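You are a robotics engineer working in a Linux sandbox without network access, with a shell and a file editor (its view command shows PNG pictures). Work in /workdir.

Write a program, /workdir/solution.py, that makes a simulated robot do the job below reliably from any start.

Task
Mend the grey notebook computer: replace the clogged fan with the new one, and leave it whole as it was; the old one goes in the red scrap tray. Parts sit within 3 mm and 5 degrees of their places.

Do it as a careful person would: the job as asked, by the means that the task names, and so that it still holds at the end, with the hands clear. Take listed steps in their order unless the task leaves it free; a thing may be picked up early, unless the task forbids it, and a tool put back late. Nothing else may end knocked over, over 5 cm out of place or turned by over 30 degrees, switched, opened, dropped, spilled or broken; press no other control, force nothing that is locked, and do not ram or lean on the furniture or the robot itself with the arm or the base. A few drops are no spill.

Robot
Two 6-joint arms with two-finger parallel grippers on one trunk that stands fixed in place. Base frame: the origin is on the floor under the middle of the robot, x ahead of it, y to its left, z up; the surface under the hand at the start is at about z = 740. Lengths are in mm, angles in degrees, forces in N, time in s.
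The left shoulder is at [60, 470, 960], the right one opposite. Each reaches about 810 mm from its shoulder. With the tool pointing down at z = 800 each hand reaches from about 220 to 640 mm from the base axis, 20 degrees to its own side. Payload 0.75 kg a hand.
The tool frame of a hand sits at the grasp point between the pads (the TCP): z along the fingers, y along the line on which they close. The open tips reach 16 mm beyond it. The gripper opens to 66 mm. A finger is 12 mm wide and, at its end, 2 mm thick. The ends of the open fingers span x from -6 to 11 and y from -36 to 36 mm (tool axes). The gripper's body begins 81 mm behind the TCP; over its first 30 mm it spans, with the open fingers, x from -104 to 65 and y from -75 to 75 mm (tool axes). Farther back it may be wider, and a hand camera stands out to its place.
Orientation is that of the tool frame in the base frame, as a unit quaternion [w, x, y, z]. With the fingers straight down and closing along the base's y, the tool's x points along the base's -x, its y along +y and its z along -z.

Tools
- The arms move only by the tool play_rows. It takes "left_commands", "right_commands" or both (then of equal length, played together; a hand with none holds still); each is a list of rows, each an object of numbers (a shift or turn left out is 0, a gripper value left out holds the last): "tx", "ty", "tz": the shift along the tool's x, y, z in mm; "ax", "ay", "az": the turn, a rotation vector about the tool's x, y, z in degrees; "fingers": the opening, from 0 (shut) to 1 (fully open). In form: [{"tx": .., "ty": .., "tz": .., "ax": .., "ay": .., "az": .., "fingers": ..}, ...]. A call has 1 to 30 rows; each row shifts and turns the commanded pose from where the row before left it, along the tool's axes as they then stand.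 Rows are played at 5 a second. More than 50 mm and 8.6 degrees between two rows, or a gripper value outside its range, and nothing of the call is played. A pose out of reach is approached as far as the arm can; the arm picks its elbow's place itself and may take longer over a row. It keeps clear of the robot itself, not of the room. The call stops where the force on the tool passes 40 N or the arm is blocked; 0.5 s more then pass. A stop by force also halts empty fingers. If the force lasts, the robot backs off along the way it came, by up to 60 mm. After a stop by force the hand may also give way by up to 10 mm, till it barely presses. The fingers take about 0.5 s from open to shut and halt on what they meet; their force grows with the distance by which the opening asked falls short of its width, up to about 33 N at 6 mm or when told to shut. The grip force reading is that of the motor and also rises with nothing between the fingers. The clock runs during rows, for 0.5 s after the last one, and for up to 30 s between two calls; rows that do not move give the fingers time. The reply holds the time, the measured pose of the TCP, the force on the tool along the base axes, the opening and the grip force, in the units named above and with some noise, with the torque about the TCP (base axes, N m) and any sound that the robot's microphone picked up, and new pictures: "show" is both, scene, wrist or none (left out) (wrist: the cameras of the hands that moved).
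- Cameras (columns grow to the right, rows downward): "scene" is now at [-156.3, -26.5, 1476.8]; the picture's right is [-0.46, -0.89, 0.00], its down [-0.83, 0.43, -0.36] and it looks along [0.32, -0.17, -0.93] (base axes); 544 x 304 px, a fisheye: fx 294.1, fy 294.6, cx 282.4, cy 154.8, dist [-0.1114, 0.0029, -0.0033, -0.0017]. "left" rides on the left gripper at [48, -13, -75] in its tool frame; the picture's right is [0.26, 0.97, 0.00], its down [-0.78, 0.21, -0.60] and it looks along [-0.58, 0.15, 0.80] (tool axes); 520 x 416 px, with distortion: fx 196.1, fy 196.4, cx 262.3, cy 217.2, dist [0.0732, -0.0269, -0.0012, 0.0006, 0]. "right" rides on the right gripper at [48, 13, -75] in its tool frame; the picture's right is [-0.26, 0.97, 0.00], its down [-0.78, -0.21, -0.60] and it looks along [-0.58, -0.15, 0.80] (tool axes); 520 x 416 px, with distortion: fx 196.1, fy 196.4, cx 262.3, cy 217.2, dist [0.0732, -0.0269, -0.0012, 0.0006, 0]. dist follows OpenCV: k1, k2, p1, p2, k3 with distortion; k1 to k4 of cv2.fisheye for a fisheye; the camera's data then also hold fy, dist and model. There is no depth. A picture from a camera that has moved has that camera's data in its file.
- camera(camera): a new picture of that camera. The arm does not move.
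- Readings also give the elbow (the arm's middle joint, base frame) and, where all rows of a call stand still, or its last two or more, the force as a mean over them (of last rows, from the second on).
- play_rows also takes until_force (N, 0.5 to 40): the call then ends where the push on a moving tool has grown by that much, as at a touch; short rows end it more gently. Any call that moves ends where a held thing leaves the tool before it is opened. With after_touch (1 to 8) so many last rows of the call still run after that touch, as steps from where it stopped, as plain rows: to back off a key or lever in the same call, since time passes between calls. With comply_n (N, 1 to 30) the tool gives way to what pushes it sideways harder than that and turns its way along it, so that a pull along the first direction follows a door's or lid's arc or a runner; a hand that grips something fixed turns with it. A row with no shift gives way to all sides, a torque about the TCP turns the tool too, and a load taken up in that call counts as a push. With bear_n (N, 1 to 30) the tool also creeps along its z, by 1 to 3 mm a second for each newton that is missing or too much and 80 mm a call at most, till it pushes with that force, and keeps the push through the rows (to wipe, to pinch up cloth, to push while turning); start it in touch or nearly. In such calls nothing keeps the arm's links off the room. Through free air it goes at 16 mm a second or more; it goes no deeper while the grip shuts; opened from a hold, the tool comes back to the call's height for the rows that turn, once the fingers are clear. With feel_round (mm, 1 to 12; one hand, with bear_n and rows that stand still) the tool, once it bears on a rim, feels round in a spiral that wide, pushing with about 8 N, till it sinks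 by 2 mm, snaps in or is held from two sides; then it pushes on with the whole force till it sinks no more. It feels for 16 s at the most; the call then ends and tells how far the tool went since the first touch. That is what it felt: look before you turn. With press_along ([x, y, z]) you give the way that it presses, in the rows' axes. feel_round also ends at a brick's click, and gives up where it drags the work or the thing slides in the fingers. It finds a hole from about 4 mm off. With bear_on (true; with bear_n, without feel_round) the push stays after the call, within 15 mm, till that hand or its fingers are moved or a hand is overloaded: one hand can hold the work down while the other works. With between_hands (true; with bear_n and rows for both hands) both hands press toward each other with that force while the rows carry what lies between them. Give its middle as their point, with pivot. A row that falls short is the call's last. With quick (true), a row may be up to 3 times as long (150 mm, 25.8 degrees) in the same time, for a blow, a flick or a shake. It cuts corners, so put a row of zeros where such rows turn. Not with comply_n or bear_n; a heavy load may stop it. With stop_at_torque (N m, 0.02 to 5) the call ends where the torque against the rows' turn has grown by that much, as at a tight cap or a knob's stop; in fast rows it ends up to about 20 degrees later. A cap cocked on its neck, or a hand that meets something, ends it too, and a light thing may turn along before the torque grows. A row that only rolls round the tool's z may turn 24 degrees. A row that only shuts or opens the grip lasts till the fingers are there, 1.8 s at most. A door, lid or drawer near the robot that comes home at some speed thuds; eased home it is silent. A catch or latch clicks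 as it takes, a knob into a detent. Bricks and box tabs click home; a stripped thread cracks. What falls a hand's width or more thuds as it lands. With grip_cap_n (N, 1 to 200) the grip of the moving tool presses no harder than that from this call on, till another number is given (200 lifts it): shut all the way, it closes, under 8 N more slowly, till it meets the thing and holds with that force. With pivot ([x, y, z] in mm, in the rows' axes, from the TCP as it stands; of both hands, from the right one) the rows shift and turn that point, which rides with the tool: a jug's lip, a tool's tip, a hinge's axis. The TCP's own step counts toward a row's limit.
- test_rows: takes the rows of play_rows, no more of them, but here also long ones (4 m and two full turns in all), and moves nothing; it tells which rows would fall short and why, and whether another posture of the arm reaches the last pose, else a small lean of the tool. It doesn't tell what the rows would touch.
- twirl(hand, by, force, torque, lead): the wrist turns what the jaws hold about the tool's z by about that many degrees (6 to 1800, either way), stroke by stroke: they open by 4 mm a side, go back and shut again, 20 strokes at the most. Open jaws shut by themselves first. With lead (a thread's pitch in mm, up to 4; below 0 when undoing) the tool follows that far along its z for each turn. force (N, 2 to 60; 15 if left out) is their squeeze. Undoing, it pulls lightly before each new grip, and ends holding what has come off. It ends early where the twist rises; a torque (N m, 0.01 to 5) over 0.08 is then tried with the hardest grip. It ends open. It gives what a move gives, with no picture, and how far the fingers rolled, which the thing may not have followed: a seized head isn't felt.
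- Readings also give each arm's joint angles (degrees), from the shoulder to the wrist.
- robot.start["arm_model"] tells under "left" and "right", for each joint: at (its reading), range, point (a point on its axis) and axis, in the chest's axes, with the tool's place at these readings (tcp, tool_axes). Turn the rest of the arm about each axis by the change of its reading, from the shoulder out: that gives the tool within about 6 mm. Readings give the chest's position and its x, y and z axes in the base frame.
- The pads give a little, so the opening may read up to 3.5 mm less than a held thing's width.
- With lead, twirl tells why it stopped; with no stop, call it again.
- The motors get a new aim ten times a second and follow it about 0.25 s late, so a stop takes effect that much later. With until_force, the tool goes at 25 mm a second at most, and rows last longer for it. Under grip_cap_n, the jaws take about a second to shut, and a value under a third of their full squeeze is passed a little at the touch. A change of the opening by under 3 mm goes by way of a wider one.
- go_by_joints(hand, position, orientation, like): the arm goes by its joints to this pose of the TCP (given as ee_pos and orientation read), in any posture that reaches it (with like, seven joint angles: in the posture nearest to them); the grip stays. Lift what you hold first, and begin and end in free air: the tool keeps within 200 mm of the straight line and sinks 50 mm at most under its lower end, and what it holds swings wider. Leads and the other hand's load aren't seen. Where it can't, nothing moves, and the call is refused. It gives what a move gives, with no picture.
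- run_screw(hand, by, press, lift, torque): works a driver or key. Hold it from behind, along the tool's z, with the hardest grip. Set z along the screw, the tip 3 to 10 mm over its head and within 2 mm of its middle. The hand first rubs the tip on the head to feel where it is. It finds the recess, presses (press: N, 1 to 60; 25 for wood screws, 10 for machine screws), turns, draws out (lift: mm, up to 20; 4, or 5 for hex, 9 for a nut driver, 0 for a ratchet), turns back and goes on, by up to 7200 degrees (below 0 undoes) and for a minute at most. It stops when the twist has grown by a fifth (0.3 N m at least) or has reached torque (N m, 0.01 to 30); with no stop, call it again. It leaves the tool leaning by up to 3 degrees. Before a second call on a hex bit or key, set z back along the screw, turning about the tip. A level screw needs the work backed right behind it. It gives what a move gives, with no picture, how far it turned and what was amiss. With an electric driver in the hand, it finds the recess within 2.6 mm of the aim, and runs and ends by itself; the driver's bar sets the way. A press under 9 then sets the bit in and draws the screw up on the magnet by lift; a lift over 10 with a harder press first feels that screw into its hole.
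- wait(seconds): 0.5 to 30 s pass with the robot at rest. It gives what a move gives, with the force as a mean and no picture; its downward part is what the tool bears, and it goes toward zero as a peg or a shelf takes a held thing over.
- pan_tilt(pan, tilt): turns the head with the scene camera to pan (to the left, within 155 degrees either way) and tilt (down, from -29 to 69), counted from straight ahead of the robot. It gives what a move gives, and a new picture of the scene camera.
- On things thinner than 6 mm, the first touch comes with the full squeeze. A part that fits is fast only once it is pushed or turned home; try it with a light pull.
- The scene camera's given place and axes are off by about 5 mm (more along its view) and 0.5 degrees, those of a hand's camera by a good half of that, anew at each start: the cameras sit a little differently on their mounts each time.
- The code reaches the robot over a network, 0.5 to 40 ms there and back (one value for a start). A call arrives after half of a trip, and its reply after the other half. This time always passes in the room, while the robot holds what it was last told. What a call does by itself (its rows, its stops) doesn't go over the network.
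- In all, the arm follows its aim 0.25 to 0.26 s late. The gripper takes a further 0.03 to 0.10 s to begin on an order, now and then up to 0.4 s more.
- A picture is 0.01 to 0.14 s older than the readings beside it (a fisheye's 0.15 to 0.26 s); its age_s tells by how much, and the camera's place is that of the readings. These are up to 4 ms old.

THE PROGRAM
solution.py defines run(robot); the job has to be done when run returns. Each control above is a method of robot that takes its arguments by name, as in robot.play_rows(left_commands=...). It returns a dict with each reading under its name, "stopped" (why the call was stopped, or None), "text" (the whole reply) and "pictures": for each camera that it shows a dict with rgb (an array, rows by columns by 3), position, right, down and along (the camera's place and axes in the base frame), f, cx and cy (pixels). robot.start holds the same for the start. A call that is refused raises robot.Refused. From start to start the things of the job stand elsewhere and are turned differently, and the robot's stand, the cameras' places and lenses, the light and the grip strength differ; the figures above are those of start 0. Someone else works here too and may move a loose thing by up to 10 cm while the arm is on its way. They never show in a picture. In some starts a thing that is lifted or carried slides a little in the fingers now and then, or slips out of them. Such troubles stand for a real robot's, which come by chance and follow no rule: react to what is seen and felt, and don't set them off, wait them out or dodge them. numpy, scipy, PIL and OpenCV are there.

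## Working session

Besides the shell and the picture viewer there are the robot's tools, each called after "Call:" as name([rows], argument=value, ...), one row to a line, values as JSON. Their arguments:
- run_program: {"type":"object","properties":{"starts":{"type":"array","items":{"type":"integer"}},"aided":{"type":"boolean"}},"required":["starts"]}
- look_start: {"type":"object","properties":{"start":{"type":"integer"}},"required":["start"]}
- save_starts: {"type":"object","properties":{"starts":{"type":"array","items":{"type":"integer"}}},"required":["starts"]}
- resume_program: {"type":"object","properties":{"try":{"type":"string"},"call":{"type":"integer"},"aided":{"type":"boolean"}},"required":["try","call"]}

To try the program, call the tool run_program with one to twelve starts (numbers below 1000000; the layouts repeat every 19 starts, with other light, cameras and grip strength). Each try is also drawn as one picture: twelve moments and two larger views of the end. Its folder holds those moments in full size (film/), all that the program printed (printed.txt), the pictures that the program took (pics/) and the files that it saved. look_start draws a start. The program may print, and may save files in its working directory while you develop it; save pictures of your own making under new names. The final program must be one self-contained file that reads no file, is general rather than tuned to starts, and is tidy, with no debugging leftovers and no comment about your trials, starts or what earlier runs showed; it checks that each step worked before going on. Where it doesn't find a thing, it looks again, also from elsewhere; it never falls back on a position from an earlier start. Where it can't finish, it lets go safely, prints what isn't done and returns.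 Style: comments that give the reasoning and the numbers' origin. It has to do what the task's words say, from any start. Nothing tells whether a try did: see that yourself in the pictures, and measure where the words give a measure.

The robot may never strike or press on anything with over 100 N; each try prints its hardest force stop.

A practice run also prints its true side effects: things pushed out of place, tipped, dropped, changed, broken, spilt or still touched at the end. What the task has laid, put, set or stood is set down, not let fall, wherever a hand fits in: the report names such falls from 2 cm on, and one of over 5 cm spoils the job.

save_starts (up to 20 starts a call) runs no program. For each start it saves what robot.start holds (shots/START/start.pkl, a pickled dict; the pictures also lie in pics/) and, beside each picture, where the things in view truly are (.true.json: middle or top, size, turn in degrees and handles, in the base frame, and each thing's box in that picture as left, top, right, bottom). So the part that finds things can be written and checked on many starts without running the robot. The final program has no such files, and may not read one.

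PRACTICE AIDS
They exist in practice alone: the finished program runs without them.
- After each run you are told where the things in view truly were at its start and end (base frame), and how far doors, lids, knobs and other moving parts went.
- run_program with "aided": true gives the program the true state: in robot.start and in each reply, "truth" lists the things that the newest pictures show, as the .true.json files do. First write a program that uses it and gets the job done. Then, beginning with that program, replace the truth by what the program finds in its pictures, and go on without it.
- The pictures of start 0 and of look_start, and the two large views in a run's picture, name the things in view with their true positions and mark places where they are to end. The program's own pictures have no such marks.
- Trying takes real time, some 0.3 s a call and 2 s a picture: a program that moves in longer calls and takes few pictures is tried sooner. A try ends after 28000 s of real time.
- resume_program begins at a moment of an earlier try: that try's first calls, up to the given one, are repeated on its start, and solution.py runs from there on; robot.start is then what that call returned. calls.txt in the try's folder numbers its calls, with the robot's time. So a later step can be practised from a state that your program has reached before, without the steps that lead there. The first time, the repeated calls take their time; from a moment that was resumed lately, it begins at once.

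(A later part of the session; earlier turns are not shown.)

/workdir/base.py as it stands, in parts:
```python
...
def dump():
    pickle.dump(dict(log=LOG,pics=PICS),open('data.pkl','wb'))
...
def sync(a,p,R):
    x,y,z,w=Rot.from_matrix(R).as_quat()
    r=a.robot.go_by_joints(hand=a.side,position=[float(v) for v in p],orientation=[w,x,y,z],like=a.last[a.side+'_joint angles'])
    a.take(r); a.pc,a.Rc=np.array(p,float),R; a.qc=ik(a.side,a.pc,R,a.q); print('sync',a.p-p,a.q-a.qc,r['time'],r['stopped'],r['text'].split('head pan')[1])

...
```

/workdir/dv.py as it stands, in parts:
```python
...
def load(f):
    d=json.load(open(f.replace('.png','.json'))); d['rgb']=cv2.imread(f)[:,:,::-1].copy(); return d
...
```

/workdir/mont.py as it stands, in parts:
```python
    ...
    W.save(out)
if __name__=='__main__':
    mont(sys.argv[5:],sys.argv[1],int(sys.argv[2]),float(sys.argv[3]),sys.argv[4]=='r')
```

```bash
cd /workdir; mkdir -p src; cat > src/a_geom.py <<'E'
import cv2
import numpy as np
from scipy.spatial.transform import Rotation


# ------------------------------------------------------------------ poses
# A pose is a 4 x 4 matrix; lengths are in mm and angles in degrees throughout.

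def shift(x=0.0, y=0.0, z=0.0):
    pose = np.eye(4)
    pose[:3, 3] = x, y, z
    return pose


def turn(x=0.0, y=0.0, z=0.0):
    """The turn by a rotation vector."""
    pose = np.eye(4)
    pose[:3, :3] = cv2.Rodrigues(np.radians([x, y, z]))[0]
    return pose


def step(six):
    """The pose that is three shifts and a rotation vector away."""
    return shift(*six[:3]) @ turn(*six[3:])


def six_of(pose):
    """The inverse of step."""
    return np.r_[pose[:3, 3], Rotation.from_matrix(pose[:3, :3]).as_rotvec(degrees=True)]


def inv(pose):
    back = np.eye(4)
    back[:3, :3] = pose[:3, :3].T
    back[:3, 3] = -pose[:3, :3].T @ pose[:3, 3]
    return back


def apply(pose, points):
    return np.asarray(points, float) @ pose[:3, :3].T + pose[:3, 3]


def yaw_of(pose):
    return np.degrees(np.arctan2(pose[1, 0], pose[0, 0]))


def tilt_of(pose):
    return np.degrees(np.arccos(np.clip(pose[2, 2], -1, 1)))


def flat(x, y, z, yaw=0.0):
    """The pose of a thing that lies level."""
    return shift(x, y, z) @ turn(z=yaw)


def length(vector):
    return float(np.linalg.norm(vector))


E
cat > src/b_vision.py <<'E'
# ------------------------------------------------------------------ pictures

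class View:
    """One picture: its lens, the pose given for its camera, and the planes edges are sought in."""

    def __init__(self, picture):
        self.lens = picture
        self.given = shift(*picture['position'])
        axes = np.column_stack([picture['right'], picture['down'], picture['along']])
        self.given[:3, :3] = Rotation.from_matrix(axes).as_matrix()
        rgb = cv2.GaussianBlur(picture['rgb'].astype(np.float32), (0, 0), 0.6)
        r, g, b = cv2.split(rgb)
        self.grey = (r + g + b) / 3
        # Colour differences, so that neither a shadow nor the lamp's strength counts as an edge.
        self.planes = [self.grey, g - (r + b) / 2, b - r, r - (g + b) / 2]
        # Contrast is judged against the brightness round about; the 12 levels keep the grain of
        # dark places from counting.
        self.level = cv2.GaussianBlur(self.grey, (0, 0), 4) + 12
        self.free = np.ones(self.grey.shape, np.uint8)

    def pixels(self, points):
        """Where points, given in the camera's frame, show; far outside if they do not."""
        lens = self.lens
        depth = np.maximum(points[..., 2], 1e-3)
        x, y = points[..., 0] / depth, points[..., 1] / depth
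        r2 = x * x + y * y
        if lens['model'] == 'fisheye':
            r = np.sqrt(r2) + 1e-9
            angle = np.arctan(r)
            gain = angle * np.polyval(np.r_[lens['dist'][::-1], 1.0], angle * angle) / r
            x, y, valid = x * gain, y * gain, angle < 1.2
        else:
            k1, k2, p1, p2, k3 = lens['dist']
            gain = 1 + r2 * (k1 + r2 * (k2 + r2 * k3))
            x, y = (x * gain + 2 * p1 * x * y + p2 * (r2 + 2 * x * x),
                    y * gain + 2 * p2 * x * y + p1 * (r2 + 2 * y * y))
            valid = r2 < 2.8  # farther out the lens polynomial folds back into the picture
        at = np.stack([lens['f'] * x + lens['cx'], lens['fy'] * y + lens['cy']], -1)
        return np.where(valid[..., None], at, -999.0)

    def cover(self, pose, solids, margin=3):
        """A copy of self.free without what these convex solids, at this pose, hide."""
        hidden = np.zeros_like(self.free)
        for corners in solids:
            points = apply(pose, corners)
            rays = points[:, :2] / np.maximum(points[:, 2:], 1.0)
            hull = cv2.convexHull(rays.astype(np.float32))[:, 0]
            # The lens bends straight sides, so they are drawn in short pieces.
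            ring = np.concatenate([np.linspace(a, b, 12) for a, b in zip(hull, np.roll(hull, -1, 0))])
            radius = np.linalg.norm(ring, axis=1, keepdims=True)
            rim = self.pixels(np.c_[ring / np.maximum(1, radius / 1.6), np.ones(len(ring))])
            rim += ring * self.lens['f'] * np.maximum(0, 1 - 1.6 / radius)
            cv2.fillPoly(hidden, [np.round(rim).astype(np.int32)], 1)
        hidden = cv2.dilate(hidden, np.ones((2 * margin + 1,) * 2, np.uint8))
        return self.free & (1 - hidden)


def sample(plane, at):
    """A plane's values at these pixels; 0 outside the picture."""
    flat_at = at.reshape(-1, 2).astype(np.float32)
    rows = -(-len(flat_at) // 1024)  # cv2.remap takes no side longer than 32767
    grid = np.resize(flat_at, (rows, 1024, 2))
    values = cv2.remap(plane, grid[..., 0], grid[..., 1], cv2.INTER_LINEAR)
    return values.ravel()[:len(flat_at)].reshape(at.shape[:-1])


# ------------------------------------------------------------------ shapes

GREY, GREEN, BLUE, RED = range(4)  # the planes of a View
DARK_LINE = 0                      # an edge's sense is else +1 or -1: the plane rises or falls outward


class Shape:
    """Short pieces of the edges that a thing shows, in the thing's own frame."""

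    def __init__(self):
        self.table = np.zeros((0, 13))

    def path(self, points, sense, plane=GREY, every=4.0, drop=0.0, ends=0.5):
        """Add a polyline whose outer side is on its right, seen from above.

        drop is the height of the wall under it: where that wall faces the camera, its foot is the
        outline. With a drop of nan the edge is left out there.
        """
        points = np.asarray(points, float)
        run = np.r_[0, np.cumsum(np.linalg.norm(np.diff(points, axis=0), axis=1))]
        count = max(1, int(round(run[-1] / every)))
        for s in (np.arange(count) + ends) / (count - 1 + 2 * ends) * run[-1]:
            k = min(np.searchsorted(run, s, 'right'), len(run) - 1)
            along = (points[k] - points[k - 1]) / (run[k] - run[k - 1])
            out = np.cross(along, [0, 0, 1.0])
            row = np.r_[points[k - 1] + along * (s - run[k - 1]), along, out / length(out),
                        sense, plane, drop, 0]
            self.table = np.vstack([self.table, row])
        return self

    def box(self, x0, x1, y0, y1, z, sense, **how):
        corners = [(x0, y0, z), (x1, y0, z), (x1, y1, z), (x0, y1, z), (x0, y0, z)]
        for side in zip(corners, corners[1:]):
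            self.path(side, sense, ends=0.8, **how)
        return self

    def arc(self, x, y, z, radius, sense, start=0, end=360, **how):
        angles = np.radians(np.linspace(start, end, 91))
        return self.path(np.c_[x + radius * np.cos(angles), y + radius * np.sin(angles),
                               np.full(91, z)], sense, **how)

    def dot(self, x, y, z):
        """A dark spot: it is a dark line whichever way it is crossed."""
        for dx, dy in ((1, 0), (0, 1), (0.7, 0.7), (0.7, -0.7)):
            self.path([(x - dx, y - dy, z), (x + dx, y + dy, z)], DARK_LINE)
        return self

    def plus(self, other, pose=np.eye(4)):
        moved = other.table.copy()
        moved[:, :3] = apply(pose, moved[:, :3])
        moved[:, 3:6] = moved[:, 3:6] @ pose[:3, :3].T
        moved[:, 6:9] = moved[:, 6:9] @ pose[:3, :3].T
        both = Shape()
        both.table = np.vstack([self.table, moved])
        return both

    def seen(self, view, pose, free):
        """The pieces in sight at this pose (thing to camera): points, pixels, outward normals in
        the picture, senses and planes."""
        rows = self.table
        points = rows[:, :3].copy()
        facing = np.sum((inv(pose)[:3, 3] - points) * rows[:, 6:9], 1) > 0
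        points[:, 2] -= np.where(facing, np.nan_to_num(rows[:, 11]), 0)
        at, ahead, out = (view.pixels(apply(pose, points + offset))
                          for offset in (0, 0.1 * rows[:, 3:6], 0.1 * rows[:, 6:9]))
        normal = (ahead - at)[:, ::-1] * [1, -1]
        normal /= np.linalg.norm(normal, axis=1, keepdims=True) + 1e-12
        normal *= np.sign(np.sum(normal * (out - at), 1))[:, None]
        height, width = free.shape
        keep = (at > 4).all(1) & (at < [width - 5, height - 5]).all(1)
        keep &= ~(facing & np.isnan(rows[:, 11]))
        keep[keep] = free[at[keep, 1].astype(int), at[keep, 0].astype(int)] > 0
        return points[keep], at[keep], normal[keep], rows[keep, 9], rows[keep, 10]


def find_edges(view, at, normal, sense, plane, reach):
    """For each piece, how many pixels outward the picture has its edge, and whether it has one."""
    offsets = np.arange(-reach - 2, reach + 2.01, 0.5)
    across = at[:, None] + offsets[None, :, None] * normal[:, None]
    along = (normal[:, ::-1] * [1, -1])[:, None]
    profile = np.zeros(across.shape[:2])
    for k in np.unique(plane):
        these = plane == k
        profile[these] = sum(sample(view.planes[int(k)], across[these] + side * along[these])
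                             for side in (-1, 0, 1)) / 3
    profile /= sample(view.level, at)[:, None]
    rise = (profile[:, 5:-1] - profile[:, 1:-5]) * sense[:, None]
    dip = (profile[:, 6:] + profile[:, :-6]) / 2 - profile[:, 3:-3]
    response = np.where((sense == DARK_LINE)[:, None], 2 * dip, rise)
    before, here, after = response[:, :-2], response[:, 1:-1], response[:, 2:]
    offsets = offsets[4:-4]
    # Of the peaks take the strongest, but prefer near ones: vent slots all look alike.
    merit = np.sqrt(np.maximum(here, 0)) * (1 - 0.6 * np.abs(offsets) / reach)
    merit = np.where((here >= before) & (here > after), merit, 0)
    pick = np.arange(len(at)), merit.argmax(1)
    bend = np.minimum(before[pick] - 2 * here[pick] + after[pick], -1e-9)
    fine = np.clip(0.25 * (before[pick] - after[pick]) / bend, -0.25, 0.25)
    # 3 % of contrast is above the grain and below the faintest seam.
    return offsets[pick[1]] + fine, (merit[pick] > 0) & (here[pick] > 0.03)


class Fit:
    """A pose (thing to camera), how many pieces were in sight, and the share found on their place."""

    def __init__(self, pose, count, share):
        self.pose, self.count, self.share = pose, count, share


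def refine(view, shape, before, after, spread, free, start=np.zeros(6), reaches=(5, 3, 2, 2)):
    """Fit the pose before @ step(d) @ after to the picture's edges; spread is the prior on d."""
    d = np.array(start, float)
    prior = np.diag(1 / np.square(spread))
    for reach in reaches:
        points, at, normal, sense, plane = shape.seen(view, before @ step(d) @ after, free)
        if len(points) < 12:
            return Fit(before @ step(d) @ after, len(points), 0.0)
        offset, found = find_edges(view, at, normal, sense, plane, reach)
        goal = np.sum(at * normal, 1) + offset

        def miss(six):
            return goal - np.sum(view.pixels(apply(before @ step(six) @ after, points)) * normal, 1)

        for _ in range(4):
            error = miss(d)
            slope = np.column_stack([(error - miss(d + 0.01 * e)) / 0.01 for e in np.eye(6)])
            # Cauchy weights. Neighbouring pieces err alike, so each counts as a whole pixel unsure.
            weight = found / (1 + (error / (0.3 * reach)) ** 2)
            d += np.linalg.solve(slope.T @ (slope * weight[:, None]) + prior,
                                 slope.T @ (weight * error) - prior @ d)
    return Fit(before @ step(d) @ after, len(points), float(np.mean(found & (np.abs(miss(d)) < 1.2))))


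def likeliest(view, shape, before, after, trials, free, blur, count):
    """Of many trial steps d, those few that lay the shape's light-dark edges best on the picture's."""
    points, _, normal, sense, plane = shape.seen(view, before @ step(trials.mean(0)) @ after, free)
    usable = np.flatnonzero(sense != DARK_LINE)
    if len(usable) < 12:
        return []
    usable = usable[::1 + len(usable) // 200]
    turns = Rotation.from_rotvec(trials[:, 3:], degrees=True).as_matrix()
    moved = np.einsum('tij,nj->tni', turns, apply(after, points[usable])) + trials[:, None, :3]
    at = view.pixels(apply(before, moved))
    score = np.zeros(len(trials))
    for k in np.unique(plane[usable]):
        these = plane[usable] == k
        smooth = cv2.GaussianBlur(view.planes[int(k)], (0, 0), blur)
        outward = normal[usable][these] * sense[usable][these, None]
        rise = sum(sample(np.gradient(smooth, axis=1 - axis) * blur * free / view.level,
                          at[:, these]) * outward[:, axis] for axis in (0, 1))
        score += np.tanh(rise / 0.06).sum(1)  # one strong edge must not outvote many fair ones
    return trials[np.argsort(-score)[:count]]


def grid(*axes):
    return np.stack(np.meshgrid(*axes, indexing='ij'), -1).reshape(-1, len(axes)).astype(float)


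def span(half, every):
    return np.arange(-half, half + every / 2, every)


E
cat > dv2.py <<'E'
import pickle,glob,json,time
for f in sorted(glob.glob('/workdir/src/[abc]_*.py')): exec(open(f).read())
np.set_printoptions(precision=2,suppress=True,linewidth=200)
def T(p,R):
    M=np.eye(4); M[:3,:3]=R; M[:3,3]=p; return M
def save(f,im): cv2.imwrite(f,im[:,:,::-1])
def tile(ims,cols,f):
    ims=list(ims)
    while len(ims)%cols: ims.append(np.zeros_like(ims[0]))
    save(f,np.vstack([np.hstack(ims[i:i+cols]) for i in range(0,len(ims),cols)]))
def draw(view,items,s=1.,free=None,txt='',crop=None,gamma=.75):
    im=(255*(view.lens['rgb']/255.)**gamma).astype(np.uint8)
    if free is not None: im[free==0]=im[free==0]*[1,.7,.7]+[0,0,0]
    im=cv2.resize(im,None,fx=s,fy=s,interpolation=cv2.INTER_CUBIC)
    for it in items:
        shape,pose=it[:2]; fr=it[2] if len(it)>2 else (view.free if free is None else free)
        pts,at,n,se,pl=shape.seen(view,pose,fr)
        if len(pts)==0: continue
        off,found=find_edges(view,at,n,se,pl,2)
        for a,o,f in zip(at,off,found):
            cv2.circle(im,tuple(np.round(((a+.5)*s-.5)*16).astype(int)),16 if s>1.5 else 10,(0,255,0) if f and abs(o)<1.2 else (255,0,0),-1,cv2.LINE_AA,4)
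    if crop is not None:
        (x,y),h=crop; x=int(np.clip(x*s-h,0,im.shape[1]-2*h)); y=int(np.clip(y*s-h,0,im.shape[0]-2*h)); im=im[y:y+2*h,x:x+2*h].copy()
    cv2.putText(im,txt,(3,14),0,.45,(255,255,0),1,cv2.LINE_AA)
    return im
def pics(run): return pickle.load(open(f'/workdir/runs/{run}/data.pkl','rb'))['pics']
CAL=['009_start%d'%s for s in (1,2,4,7,12,15,17)]
def tru(P,name):
    for x in P['truth']:
        if x['name']==name and 'centre' in x: return x
E
python3 - <<'E'
exec(open('dv2.py').read())
ims=[]
for P in pics(CAL[0]):
    if P['tag']=='finger' and P['side']=='left' : ims.append(draw(View(P),[],.75))
for P in pics(CAL[0]):
    if P['tag']=='finger' and P['side']=='right' : ims.append(draw(View(P),[],.75))
tile(ims,4,'pics/o.png')
M=[]
for r in CAL:
  for P in pics(r):
    if P['side']=='left': M.append(inv(T(P['p'],P['R']))@View(P).given)
print(np.mean([six_of(m) for m in M],0),np.std([six_of(m) for m in M],0), np.std([six_of(m) for m in M[:14]],0))
M=[]
for r in CAL:
  for P in pics(r):
    if P['side']=='right': M.append(inv(T(P['p'],P['R']))@View(P).given)
print(np.mean([six_of(m) for m in M],0),np.std([six_of(m) for m in M],0))
E
```

```text
[ 48.36 -12.89 -74.49 -31.15 -23.98  72.43] [0.51 0.53 0.25 0.07 0.07 0.06] [0.32 0.31 0.18 0.1  0.1  0.04]
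[ 48.31  12.68 -75.53 -25.69 -33.37 100.79] [0.44 0.43 0.21 0.06 0.06 0.06]
```

View /workdir/pics/o.png

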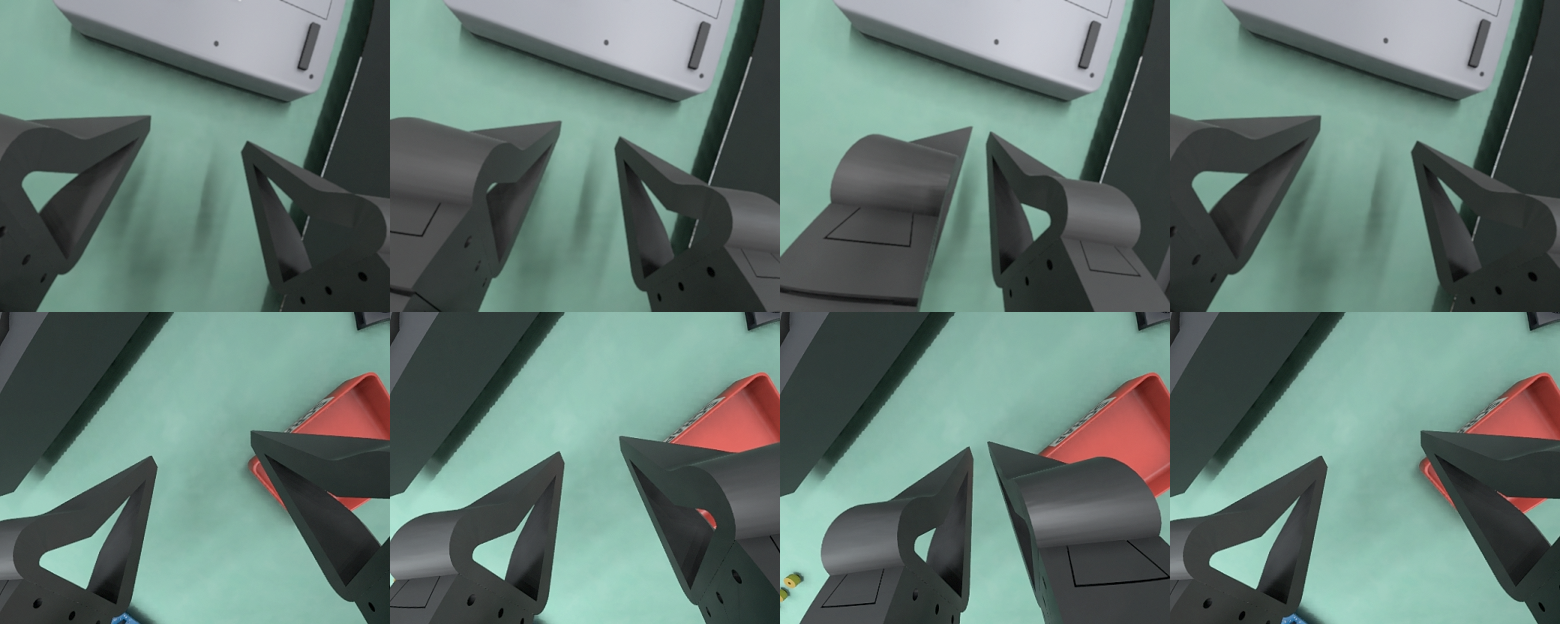

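```bash
cd /workdir; python3 - <<'E'
s=open('src/b_vision.py').read()
s=s.replace("def path(self, points, sense, plane=GREY, every=4.0, drop=0.0, ends=0.5):","def path(self, points, sense, plane=GREY, every=4.0, drop=0.0, ends=0.5, outward=None):")
s=s.replace("out = np.cross(along, [0, 0, 1.0])","out = np.cross(along, [0, 0, 1.0]) if outward is None else np.array(outward, float)")
s=s.replace("np.zeros((0, 13))","np.zeros((0, 12))").replace("sense, plane, drop, 0]","sense, plane, drop]")
open('src/b_vision.py','w').write(s)
E
cat > fing.py <<'E'
exec(open('dv2.py').read())
from scipy.optimize import least_squares
def fshape(g,w):
    s=Shape()
    for sd in (-1,1):
        P=lambda x,t,z:(x,sd*(w/2+t),z)
        s.path([P(g[0],g[1],13),P(g[2],g[3],-8)],1,every=2,outward=(1,sd,0))
        s.path([P(g[4],0,12),P(g[5],0,-35)],1,every=3,outward=(-1,-sd,0))
        s.path([P(g[6]+2.2,0,g[7]),P(g[6]-2.2,0,g[7])],1,every=1.1,outward=(0,-sd,1))
    return s
MN={'left':step([48.36,-12.89,-74.49,-31.15,-23.98,72.43]),'right':step([48.31,12.68,-75.53,-25.69,-33.37,100.79])}
if __name__=='__main__':
    D=[(r,P['side'],View(P),P['w']) for r in CAL for P in pics(r) if P['tag']=='finger' and P['w']>30]
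    keys=sorted({(r,s) for r,s,_,_ in D})
    g=np.array([6,2.5,11,10,-5,-14,0,16.]); m=np.zeros((len(keys),6))
    for it,reach in enumerate((14,10,6,4,3,2,2)):
        obs=[]
        for r,s,v,w in D:
            k=keys.index((r,s)); sh=fshape(g,w); pose=inv(MN[s]@step(m[k]))
            pts,at,n,se,pl=sh.seen(v,pose,v.free); assert len(pts)==len(sh.table)
            off,f=find_edges(v,at,n,se,pl,reach); obs.append((k,s,v,w,n,np.sum(at*n,1)+off,f))
        N=len(sh.table)
        def pts_of(g,w):
            t=np.concatenate([ (np.arange(c)+.5)/c for c in CN]*2); out=[]
            for sd in (-1,1):
                for (a,b),c in zip([((g[0],g[1],13),(g[2],g[3],-8)),((g[4],0,12),(g[5],0,-35)),((g[6]+2.2,0,g[7]),(g[6]-2.2,0,g[7]))],CN):
                    p=np.array(a)+np.outer((np.arange(c)+.5)/c,np.subtract(b,a)); p[:,1]=sd*(w/2+p[:,1]); out.append(p)
            return np.vstack(out)
        CN=[int(round(np.linalg.norm([g[0]-g[2],g[1]-g[3],21])/2)),int(round(np.hypot(g[4]-g[5],47)/3)),4]
        def res(x):
            g=x[:8]; m=x[8:].reshape(-1,6); out=[(m/[1.5,1.5,1.5,.3,.3,.3]).ravel(),[(g[7]-16)/.05,g[6]*5]]
            for k,s,v,w,n,goal,f in obs:
                e=goal-np.sum(v.pixels(apply(inv(MN[s]@step(m[k])),pts_of(g,w)))*n,1); c=.3*reach
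                out.append(f*np.sign(e)*c*np.sqrt(np.log1p((e/c)**2)))
            return np.concatenate(out)
        x=least_squares(res,np.r_[g,m.ravel()],max_nfev=4).x; g=x[:8]; m=x[8:].reshape(-1,6); print(reach,g,np.std(res(x)[len(keys)*6+2:]))
    print(m,m.mean(0),m.std(0))
    ims=[draw(v,[(fshape(g,w),inv(MN[s]@step(m[keys.index((r,s))])))],1.6,crop=((260,230),250)) for r,s,v,w in D[:6]]
    tile(ims,3,'pics/o.png')
E
python3 fing.py
```

```text
14 [12.38 -0.41 15.39  8.71 -0.08 -8.49 -0.19 15.99] 2.1318844019457877
10 [10.57  2.32 15.62  8.62 -1.38 -8.96 -0.06 15.98] 1.2098803159285954
6 [10.19  1.51 14.97  8.58 -1.58 -9.33  0.   15.98] 0.8767684190019869
4 [ 9.99  1.24 14.89  8.1  -1.63 -9.6  -0.   15.99] 0.6616845147568677
3 [ 9.91  1.31 14.8   8.25 -1.63 -9.72 -0.   15.99] 0.5331781864448687
2 [ 9.85  1.53 14.67  8.77 -1.56 -9.99  0.   15.99] 0.4235648153840249
2 [  9.83   1.66  14.58   9.1   -1.49 -10.19   0.    15.99] 0.4236042316780598
[[ 0.77  1.94 -0.84 -0.   -0.52 -0.47]
 [-3.81 -0.72  1.73  0.24  0.36  0.16]
 [ 1.45  0.83 -2.07  0.16 -0.54 -0.12]
 [-3.54  0.88 -4.53  0.13  0.21  0.34]
 [ 2.82  3.14 -0.52  0.08 -0.51 -0.32]
 [-4.6  -2.05  5.59  0.33  0.4   0.21]
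 [ 1.19 -1.37 -0.57  0.23 -0.58 -0.49]
 [-3.99 -0.25  1.49  0.28  0.21  0.29]
 [-0.42  1.93  2.07  0.05 -0.73 -0.66]
 [-2.2  -0.25  6.32  0.21  0.69  0.56]
 [ 1.76  0.48  4.55  0.21 -0.4  -0.64]
 [-2.   -2.64 -6.19  0.32  0.28  0.29]
 [ 2.33 -0.86  3.72  0.23 -0.4  -0.44]
 [-0.06 -0.9   2.5   0.12  0.73  0.24]] [-0.73  0.01  0.95  0.19 -0.06 -0.07] [2.48 1.57 3.52 0.1  0.49 0.4 ]
```

View /workdir/pics/o.png

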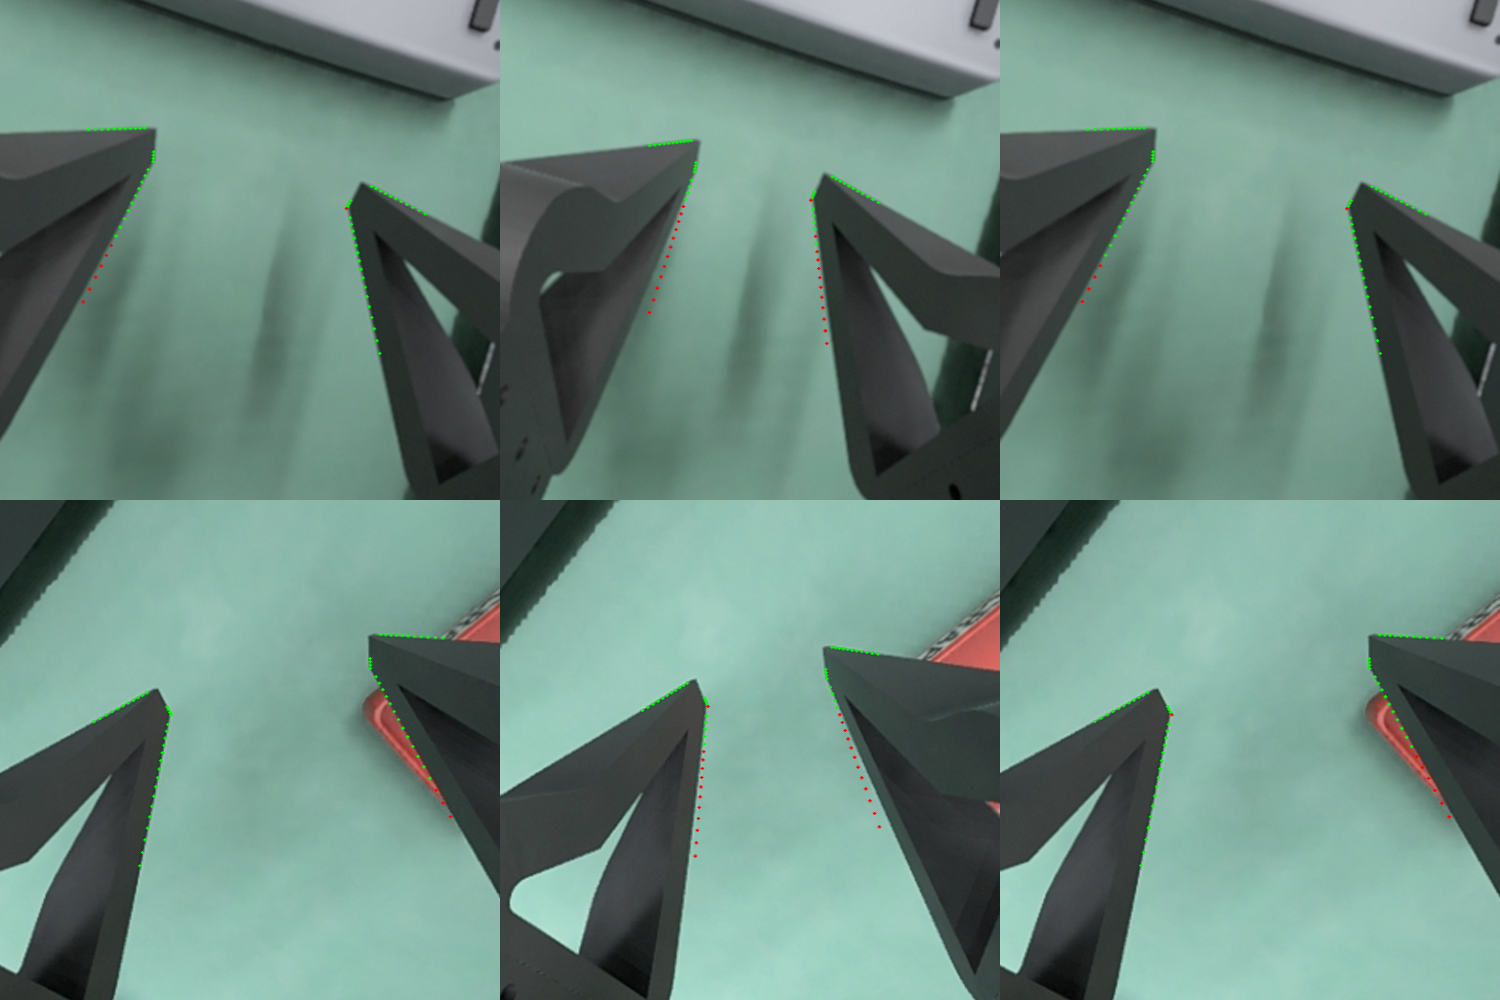

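```bash
cd /workdir; cat > fing.py <<'E'
exec(open('dv2.py').read())
from scipy.optimize import least_squares
def segs(g): return [((g[0],g[1],13),(g[2],g[3],-8),10,(1,1,0)),((g[4],g[5],12),(g[6],g[7],-35),16,(-1,-1,0)),((7,g[8],g[10]),(1,g[9],g[10]),5,(0,-1,1))]
def pts_of(g,w):
    out=[]
    for sd in (-1,1):
        for a,b,c,_ in segs(g):
            p=np.array(a)+np.outer((np.arange(c)+.5)/c,np.subtract(b,a)); p[:,1]=sd*(w/2+p[:,1]); out.append(p)
    return np.vstack(out)
def fshape(g,w):
    s=Shape()
    for sd in (-1,1):
        P=lambda x,t,z:(x,sd*(w/2+t),z)
        for a,b,c,o in segs(g): s.path([P(*a),P(*b)],1,every=length(np.subtract(a,b))/c,outward=np.array(o)*[1,sd,1])
    return s
MN={'left':step([48.36,-12.89,-74.49,-31.15,-23.98,72.43]),'right':step([48.31,12.68,-75.53,-25.69,-33.37,100.79])}
if __name__=='__main__':
    D=[(r,P['side'],View(P),P['w']) for r in CAL for P in pics(r) if P['tag']=='finger' and P['w']>30]
    keys=sorted({(r,s) for r,s,_,_ in D})
    g=np.array([10,1.5,14.6,9,-1.5,0,-10,2,0,0,16.]); m=np.zeros((len(keys),6)); G=len(g)
    for it,reach in enumerate((12,8,6,4,4,3,2,2)):
        obs=[]
        for r,s,v,w in D:
            k=keys.index((r,s)); sh=fshape(g,w); pose=inv(step(m[k])@MN[s])
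            pts,at,n,se,pl=sh.seen(v,pose,v.free); assert len(pts)==len(sh.table)
            off,f=find_edges(v,at,n,se,pl,reach); obs.append((k,s,v,w,n,np.sum(at*n,1)+off,f))
        def res(x):
            g=x[:G]; m=x[G:].reshape(-1,6); out=[(m/[2,2,2,.3,.3,.3]).ravel()*.5,[(g[10]-16)/1,(g[8]-g[9])*5]]
            for k,s,v,w,n,goal,f in obs:
                e=goal-np.sum(v.pixels(apply(inv(step(m[k])@MN[s]),pts_of(g,w)))*n,1); c=.3*reach
                out.append(f*np.sign(e)*c*np.sqrt(np.log1p((e/c)**2)))
            return np.concatenate(out)
        x=least_squares(res,np.r_[g,m.ravel()],max_nfev=5).x; g=x[:G]; m=x[G:].reshape(-1,6); print(reach,g,np.std(res(x)[len(keys)*6+2:]))
    print(m,m[::2].mean(0),m[1::2].mean(0),m.std(0))
    pickle.dump((g,dict(zip(keys,m))),open('fing.pkl','wb'))
E
python3 fing.py
```

```text
12 [ 10.4    1.91  14.12  12.23  -1.23   0.26 -16.95   4.49   0.15   0.17  15.76] 1.1280042376590123
8 [  9.2    2.98  13.68  11.34  -1.89   0.25 -18.95   4.99   0.12   0.09  15.29] 0.40271512987689345
6 [  9.32   3.32  13.73  11.86  -2.02   0.31 -18.92   4.97   0.11   0.08  15.7 ] 0.31447261589121905
4 [  9.32   3.32  13.71  11.92  -2.02   0.3  -18.95   4.97   0.09   0.07  15.67] 0.28952951528699294
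4 [  9.32   3.3   13.7   11.92  -2.02   0.3  -18.95   4.97   0.09   0.07  15.66] 0.2893912173652382
3 [  9.29   3.37  13.69  11.94  -2.03   0.3  -18.95   4.96   0.08   0.06  15.64] 0.2645218944508099
2 [  9.28   3.43  13.67  12.    -2.05   0.3  -18.94   4.96   0.07   0.05  15.62] 0.20116191567692324
2 [  9.29   3.43  13.69  12.02  -2.04   0.31 -18.93   4.96   0.07   0.05  15.63] 0.19813629844390093
[[-0.88 -0.42 -2.59  0.01 -0.17 -0.22]
 [ 0.9  -2.73  1.47  0.21 -0.05  0.02]
 [ 1.12 -0.33 -2.79 -0.4   0.13 -0.01]
 [ 3.46 -1.92 -5.57 -0.04 -0.03  0.23]
 [-1.35  1.95 -3.13 -0.01  0.11 -0.05]
 [-2.86 -7.27 13.95 -0.31  0.13 -1.57]
 [ 2.03 -0.85 -0.14  0.13 -0.12 -0.26]
 [ 0.94 -3.15  0.66  0.22  0.14  0.26]
 [-3.02 -1.58  0.02 -0.01 -0.14 -0.41]
 [-2.85 -1.33  5.01  0.11  0.02  0.41]
 [-3.28  1.08 -1.75 -0.29 -0.13 -0.3 ]
 [ 7.09  0.7  -4.56 -0.25  0.19  0.09]
 [-0.57  1.39  3.11 -0.23  0.02 -0.39]
 [-0.75  1.51  2.24  0.07 -0.09 -0.04]] [-0.85  0.18 -1.04 -0.11 -0.04 -0.23] [ 0.85 -2.03  1.89  0.    0.04 -0.09] [2.79 2.34 4.73 0.19 0.12 0.46]
```

```bash
cd /workdir; python3 - <<'E'
__name__='x'
exec(open('fing.py').read())
g,m=pickle.load(open('fing.pkl','rb'))
ims=[]
for r in ['009_start2','009_start4','009_start17']:
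  for P in pics(r):
    if P['tag']=='finger' and P['w']>30 and P['side']=='right':
        ims.append(draw(View(P),[(fshape(g,P['w']),inv(step(m[r,'right'])@MN['right']))],1.2,crop=((260,230),190),txt=r))
tile(ims[0:2]+ims[3:5]+ims[6:8],3,'pics/o.png'); print(list(m))
E
```

```text
[('009_start1', 'left'), ('009_start1', 'right'), ('009_start12', 'left'), ('009_start12', 'right'), ('009_start15', 'left'), ('009_start15', 'right'), ('009_start17', 'left'), ('009_start17', 'right'), ('009_start2', 'left'), ('009_start2', 'right'), ('009_start4', 'left'), ('009_start4', 'right'), ('009_start7', 'left'), ('009_start7', 'right')]
```

View /workdir/pics/o.png

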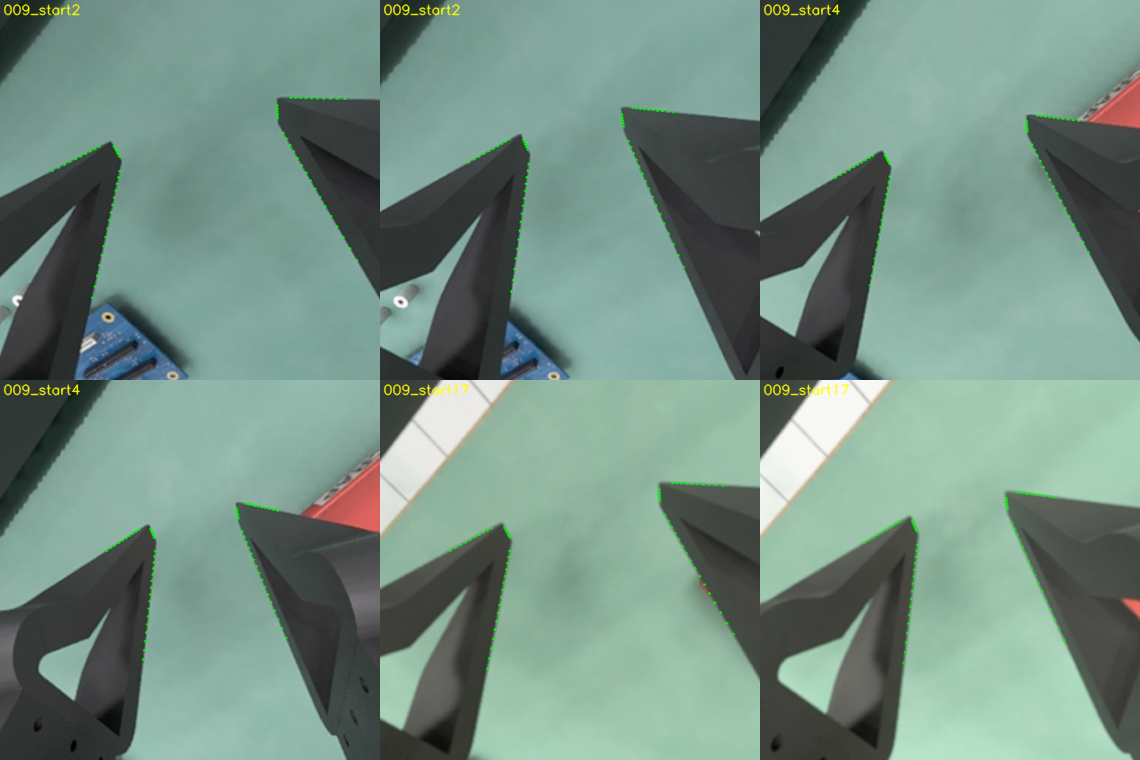

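```bash
cd /workdir; cat > nb.py <<'E'
exec(open('dv2.py').read())
from scipy.optimize import least_squares
from fing import fshape, MN
FG,FM=pickle.load(open('fing.pkl','rb'))
def finger_solids(w):
    out=[]
    for sd in (-1,1):
        def sec(z,x0,x1,t0,t1): return [(x,sd*(w/2+t),z) for x in (x0,x1) for t in (t0,t1)]
        out.append(np.array(sec(16,-2,10,0,2.5)+sec(-35,-19,20,4,23)))
        out.append(np.array(sec(-35,-19,20,4,23)+sec(-42,-20,27,4,27)+sec(-62,-24,27,4,27)+sec(-80,-24,20,-2,27)))
    return out
G0=dict(ox=122,oy=175,oz=0,sx=109,sy=161,s2x=-12,s2y=17,s3x=-12,s3y=163,v0=25,vp=6.2,vx0=65,vx1=97,lx0=-27,lx1=3,ly0=49,ly1=125,
   bx0=-108,bx1=-36,by0=-110,by1=110,fx0=-100,fx1=-90,fy0=120,fy1=160,fz=3,tx0=30,tx1=40,ty0=75,ty1=125,tz=10,hx=53.5,hy=67.5,
   hs0=-42,hp=6,hxa=14,hxb=42,hxc=-14,hxd=-42,rx=5.5,ry=30,rz=10,sx2=-109,sy2=-161)
class Sh(Shape):
    def path(self,points,sense,plane=GREY,every=4.0,**k):
        L=np.sum(np.linalg.norm(np.diff(np.array(points,float),axis=0),axis=1))
        i=self.i=getattr(self,'i',-1)+1
        c=self.cnt.setdefault(i,max(1,int(round(L/every))))
        return Shape.path(self,points,sense,plane,every=L/c,**k)
CNT={}
def mk(name):
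    s=Sh(); s.cnt=CNT.setdefault(name,{}); return s
class A: 
    def __init__(s,d): s.__dict__.update(d)
def body(G):
    g=A(G); s=mk('body')
    for a,b in [((g.ox,-160),(g.ox,160)),((107,g.oy),(-107,g.oy)),((-g.ox,160),(-g.ox,-160)),((-107,-g.oy),(107,-g.oy))]:
        s.path([(*a,g.oz),(*b,g.oz)],1,GREEN,every=10,drop=np.nan)
    for x in (g.sx2,g.sx):
        for y in (g.sy2,g.sy): s.dot(x,y,0)
    s.dot(g.s2x,g.s2y,0).dot(g.s3x,g.s3y,0)
    for k in range(22): s.path([(g.vx0+2,g.v0+k*g.vp,0),(g.vx1-2,g.v0+k*g.vp,0)],0,every=14)
    s.box(g.lx0,g.lx1,g.ly0,g.ly1,0,-1,every=5)
    s.box(g.bx0,g.bx1,g.by0,g.by1,0,0,every=5)
    s.box(g.fx0,g.fx1,g.fy0,g.fy1,g.fz,1,drop=g.fz).box(g.fx0,g.fx1,-g.fy1,-g.fy0,g.fz,1,drop=g.fz)
    s.box(g.tx0,g.tx1,g.ty0,g.ty1,g.tz,1,drop=g.tz)
    return s
def rim(G):
    g=A(G); return mk('rim').box(35-g.hx,35+g.hx,-75-g.hy,-75+g.hy,0,1)
def hatch(G):
    g=A(G); s=mk('hatch')
    for k in range(15):
        for a,b in ((g.hxa,g.hxb),(g.hxd,g.hxc)):
            y=g.hs0+k*g.hp
            s.path([(a+2,y,0),(b-2,y,0)],0,every=8)
            s.path([(b,y-.5,0),(b,y+.5,0)],1); s.path([(a,y+.5,0),(a,y-.5,0)],1)
    s.box(-g.rx,g.rx,-g.ry,g.ry,g.rz,1,drop=g.rz)
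    return s
def whole(G,closed): return body(G).plus(hatch(G),shift(35,-75,0)) if closed else body(G).plus(rim(G))
def locate(P,NB,sh,mount):
    v=View(P); tool=v.given@inv(MN[P['side']]); v.free=v.cover(inv(mount),finger_solids(P['w']))
    before,after=inv(mount),inv(tool)@NB
    tr=grid(span(12,4),span(12,4),[-6,0,6],span(6,2),span(6,2),span(6,2)); tr=tr[np.random.default_rng(0).random(len(tr))<.3]
    best=None
    for d in likeliest(v,sh,before,after,tr,v.free,3,4):
        f=refine(v,sh,before,after,[10,10,10,5,5,5],v.free,d,(8,5,3,2,2))
        if best is None or f.share>best.share: best=f
    return v,best,tool
if __name__=='__main__':
    ims=[]
    for r in CAL[:3]:
        for P in [p for p in pics(r) if p['tag']=='nb'][:6:2]:
            c=tru(P,'grey notebook computer')['centre']; t=time.time()
            sh=whole(G0,True); v,f,tool=locate(P,shift(c[0],c[1],778),sh,step(FM[r,P['side']])@MN[P['side']])
            ims.append(draw(v,[(sh,f.pose)],1.2,v.free,'%.2f %d %.1fs'%(f.share,f.count,time.time()-t)))
    tile(ims[:6],3,'pics/o.png')
E
python3 nb.py
```

```text
(no output)
```

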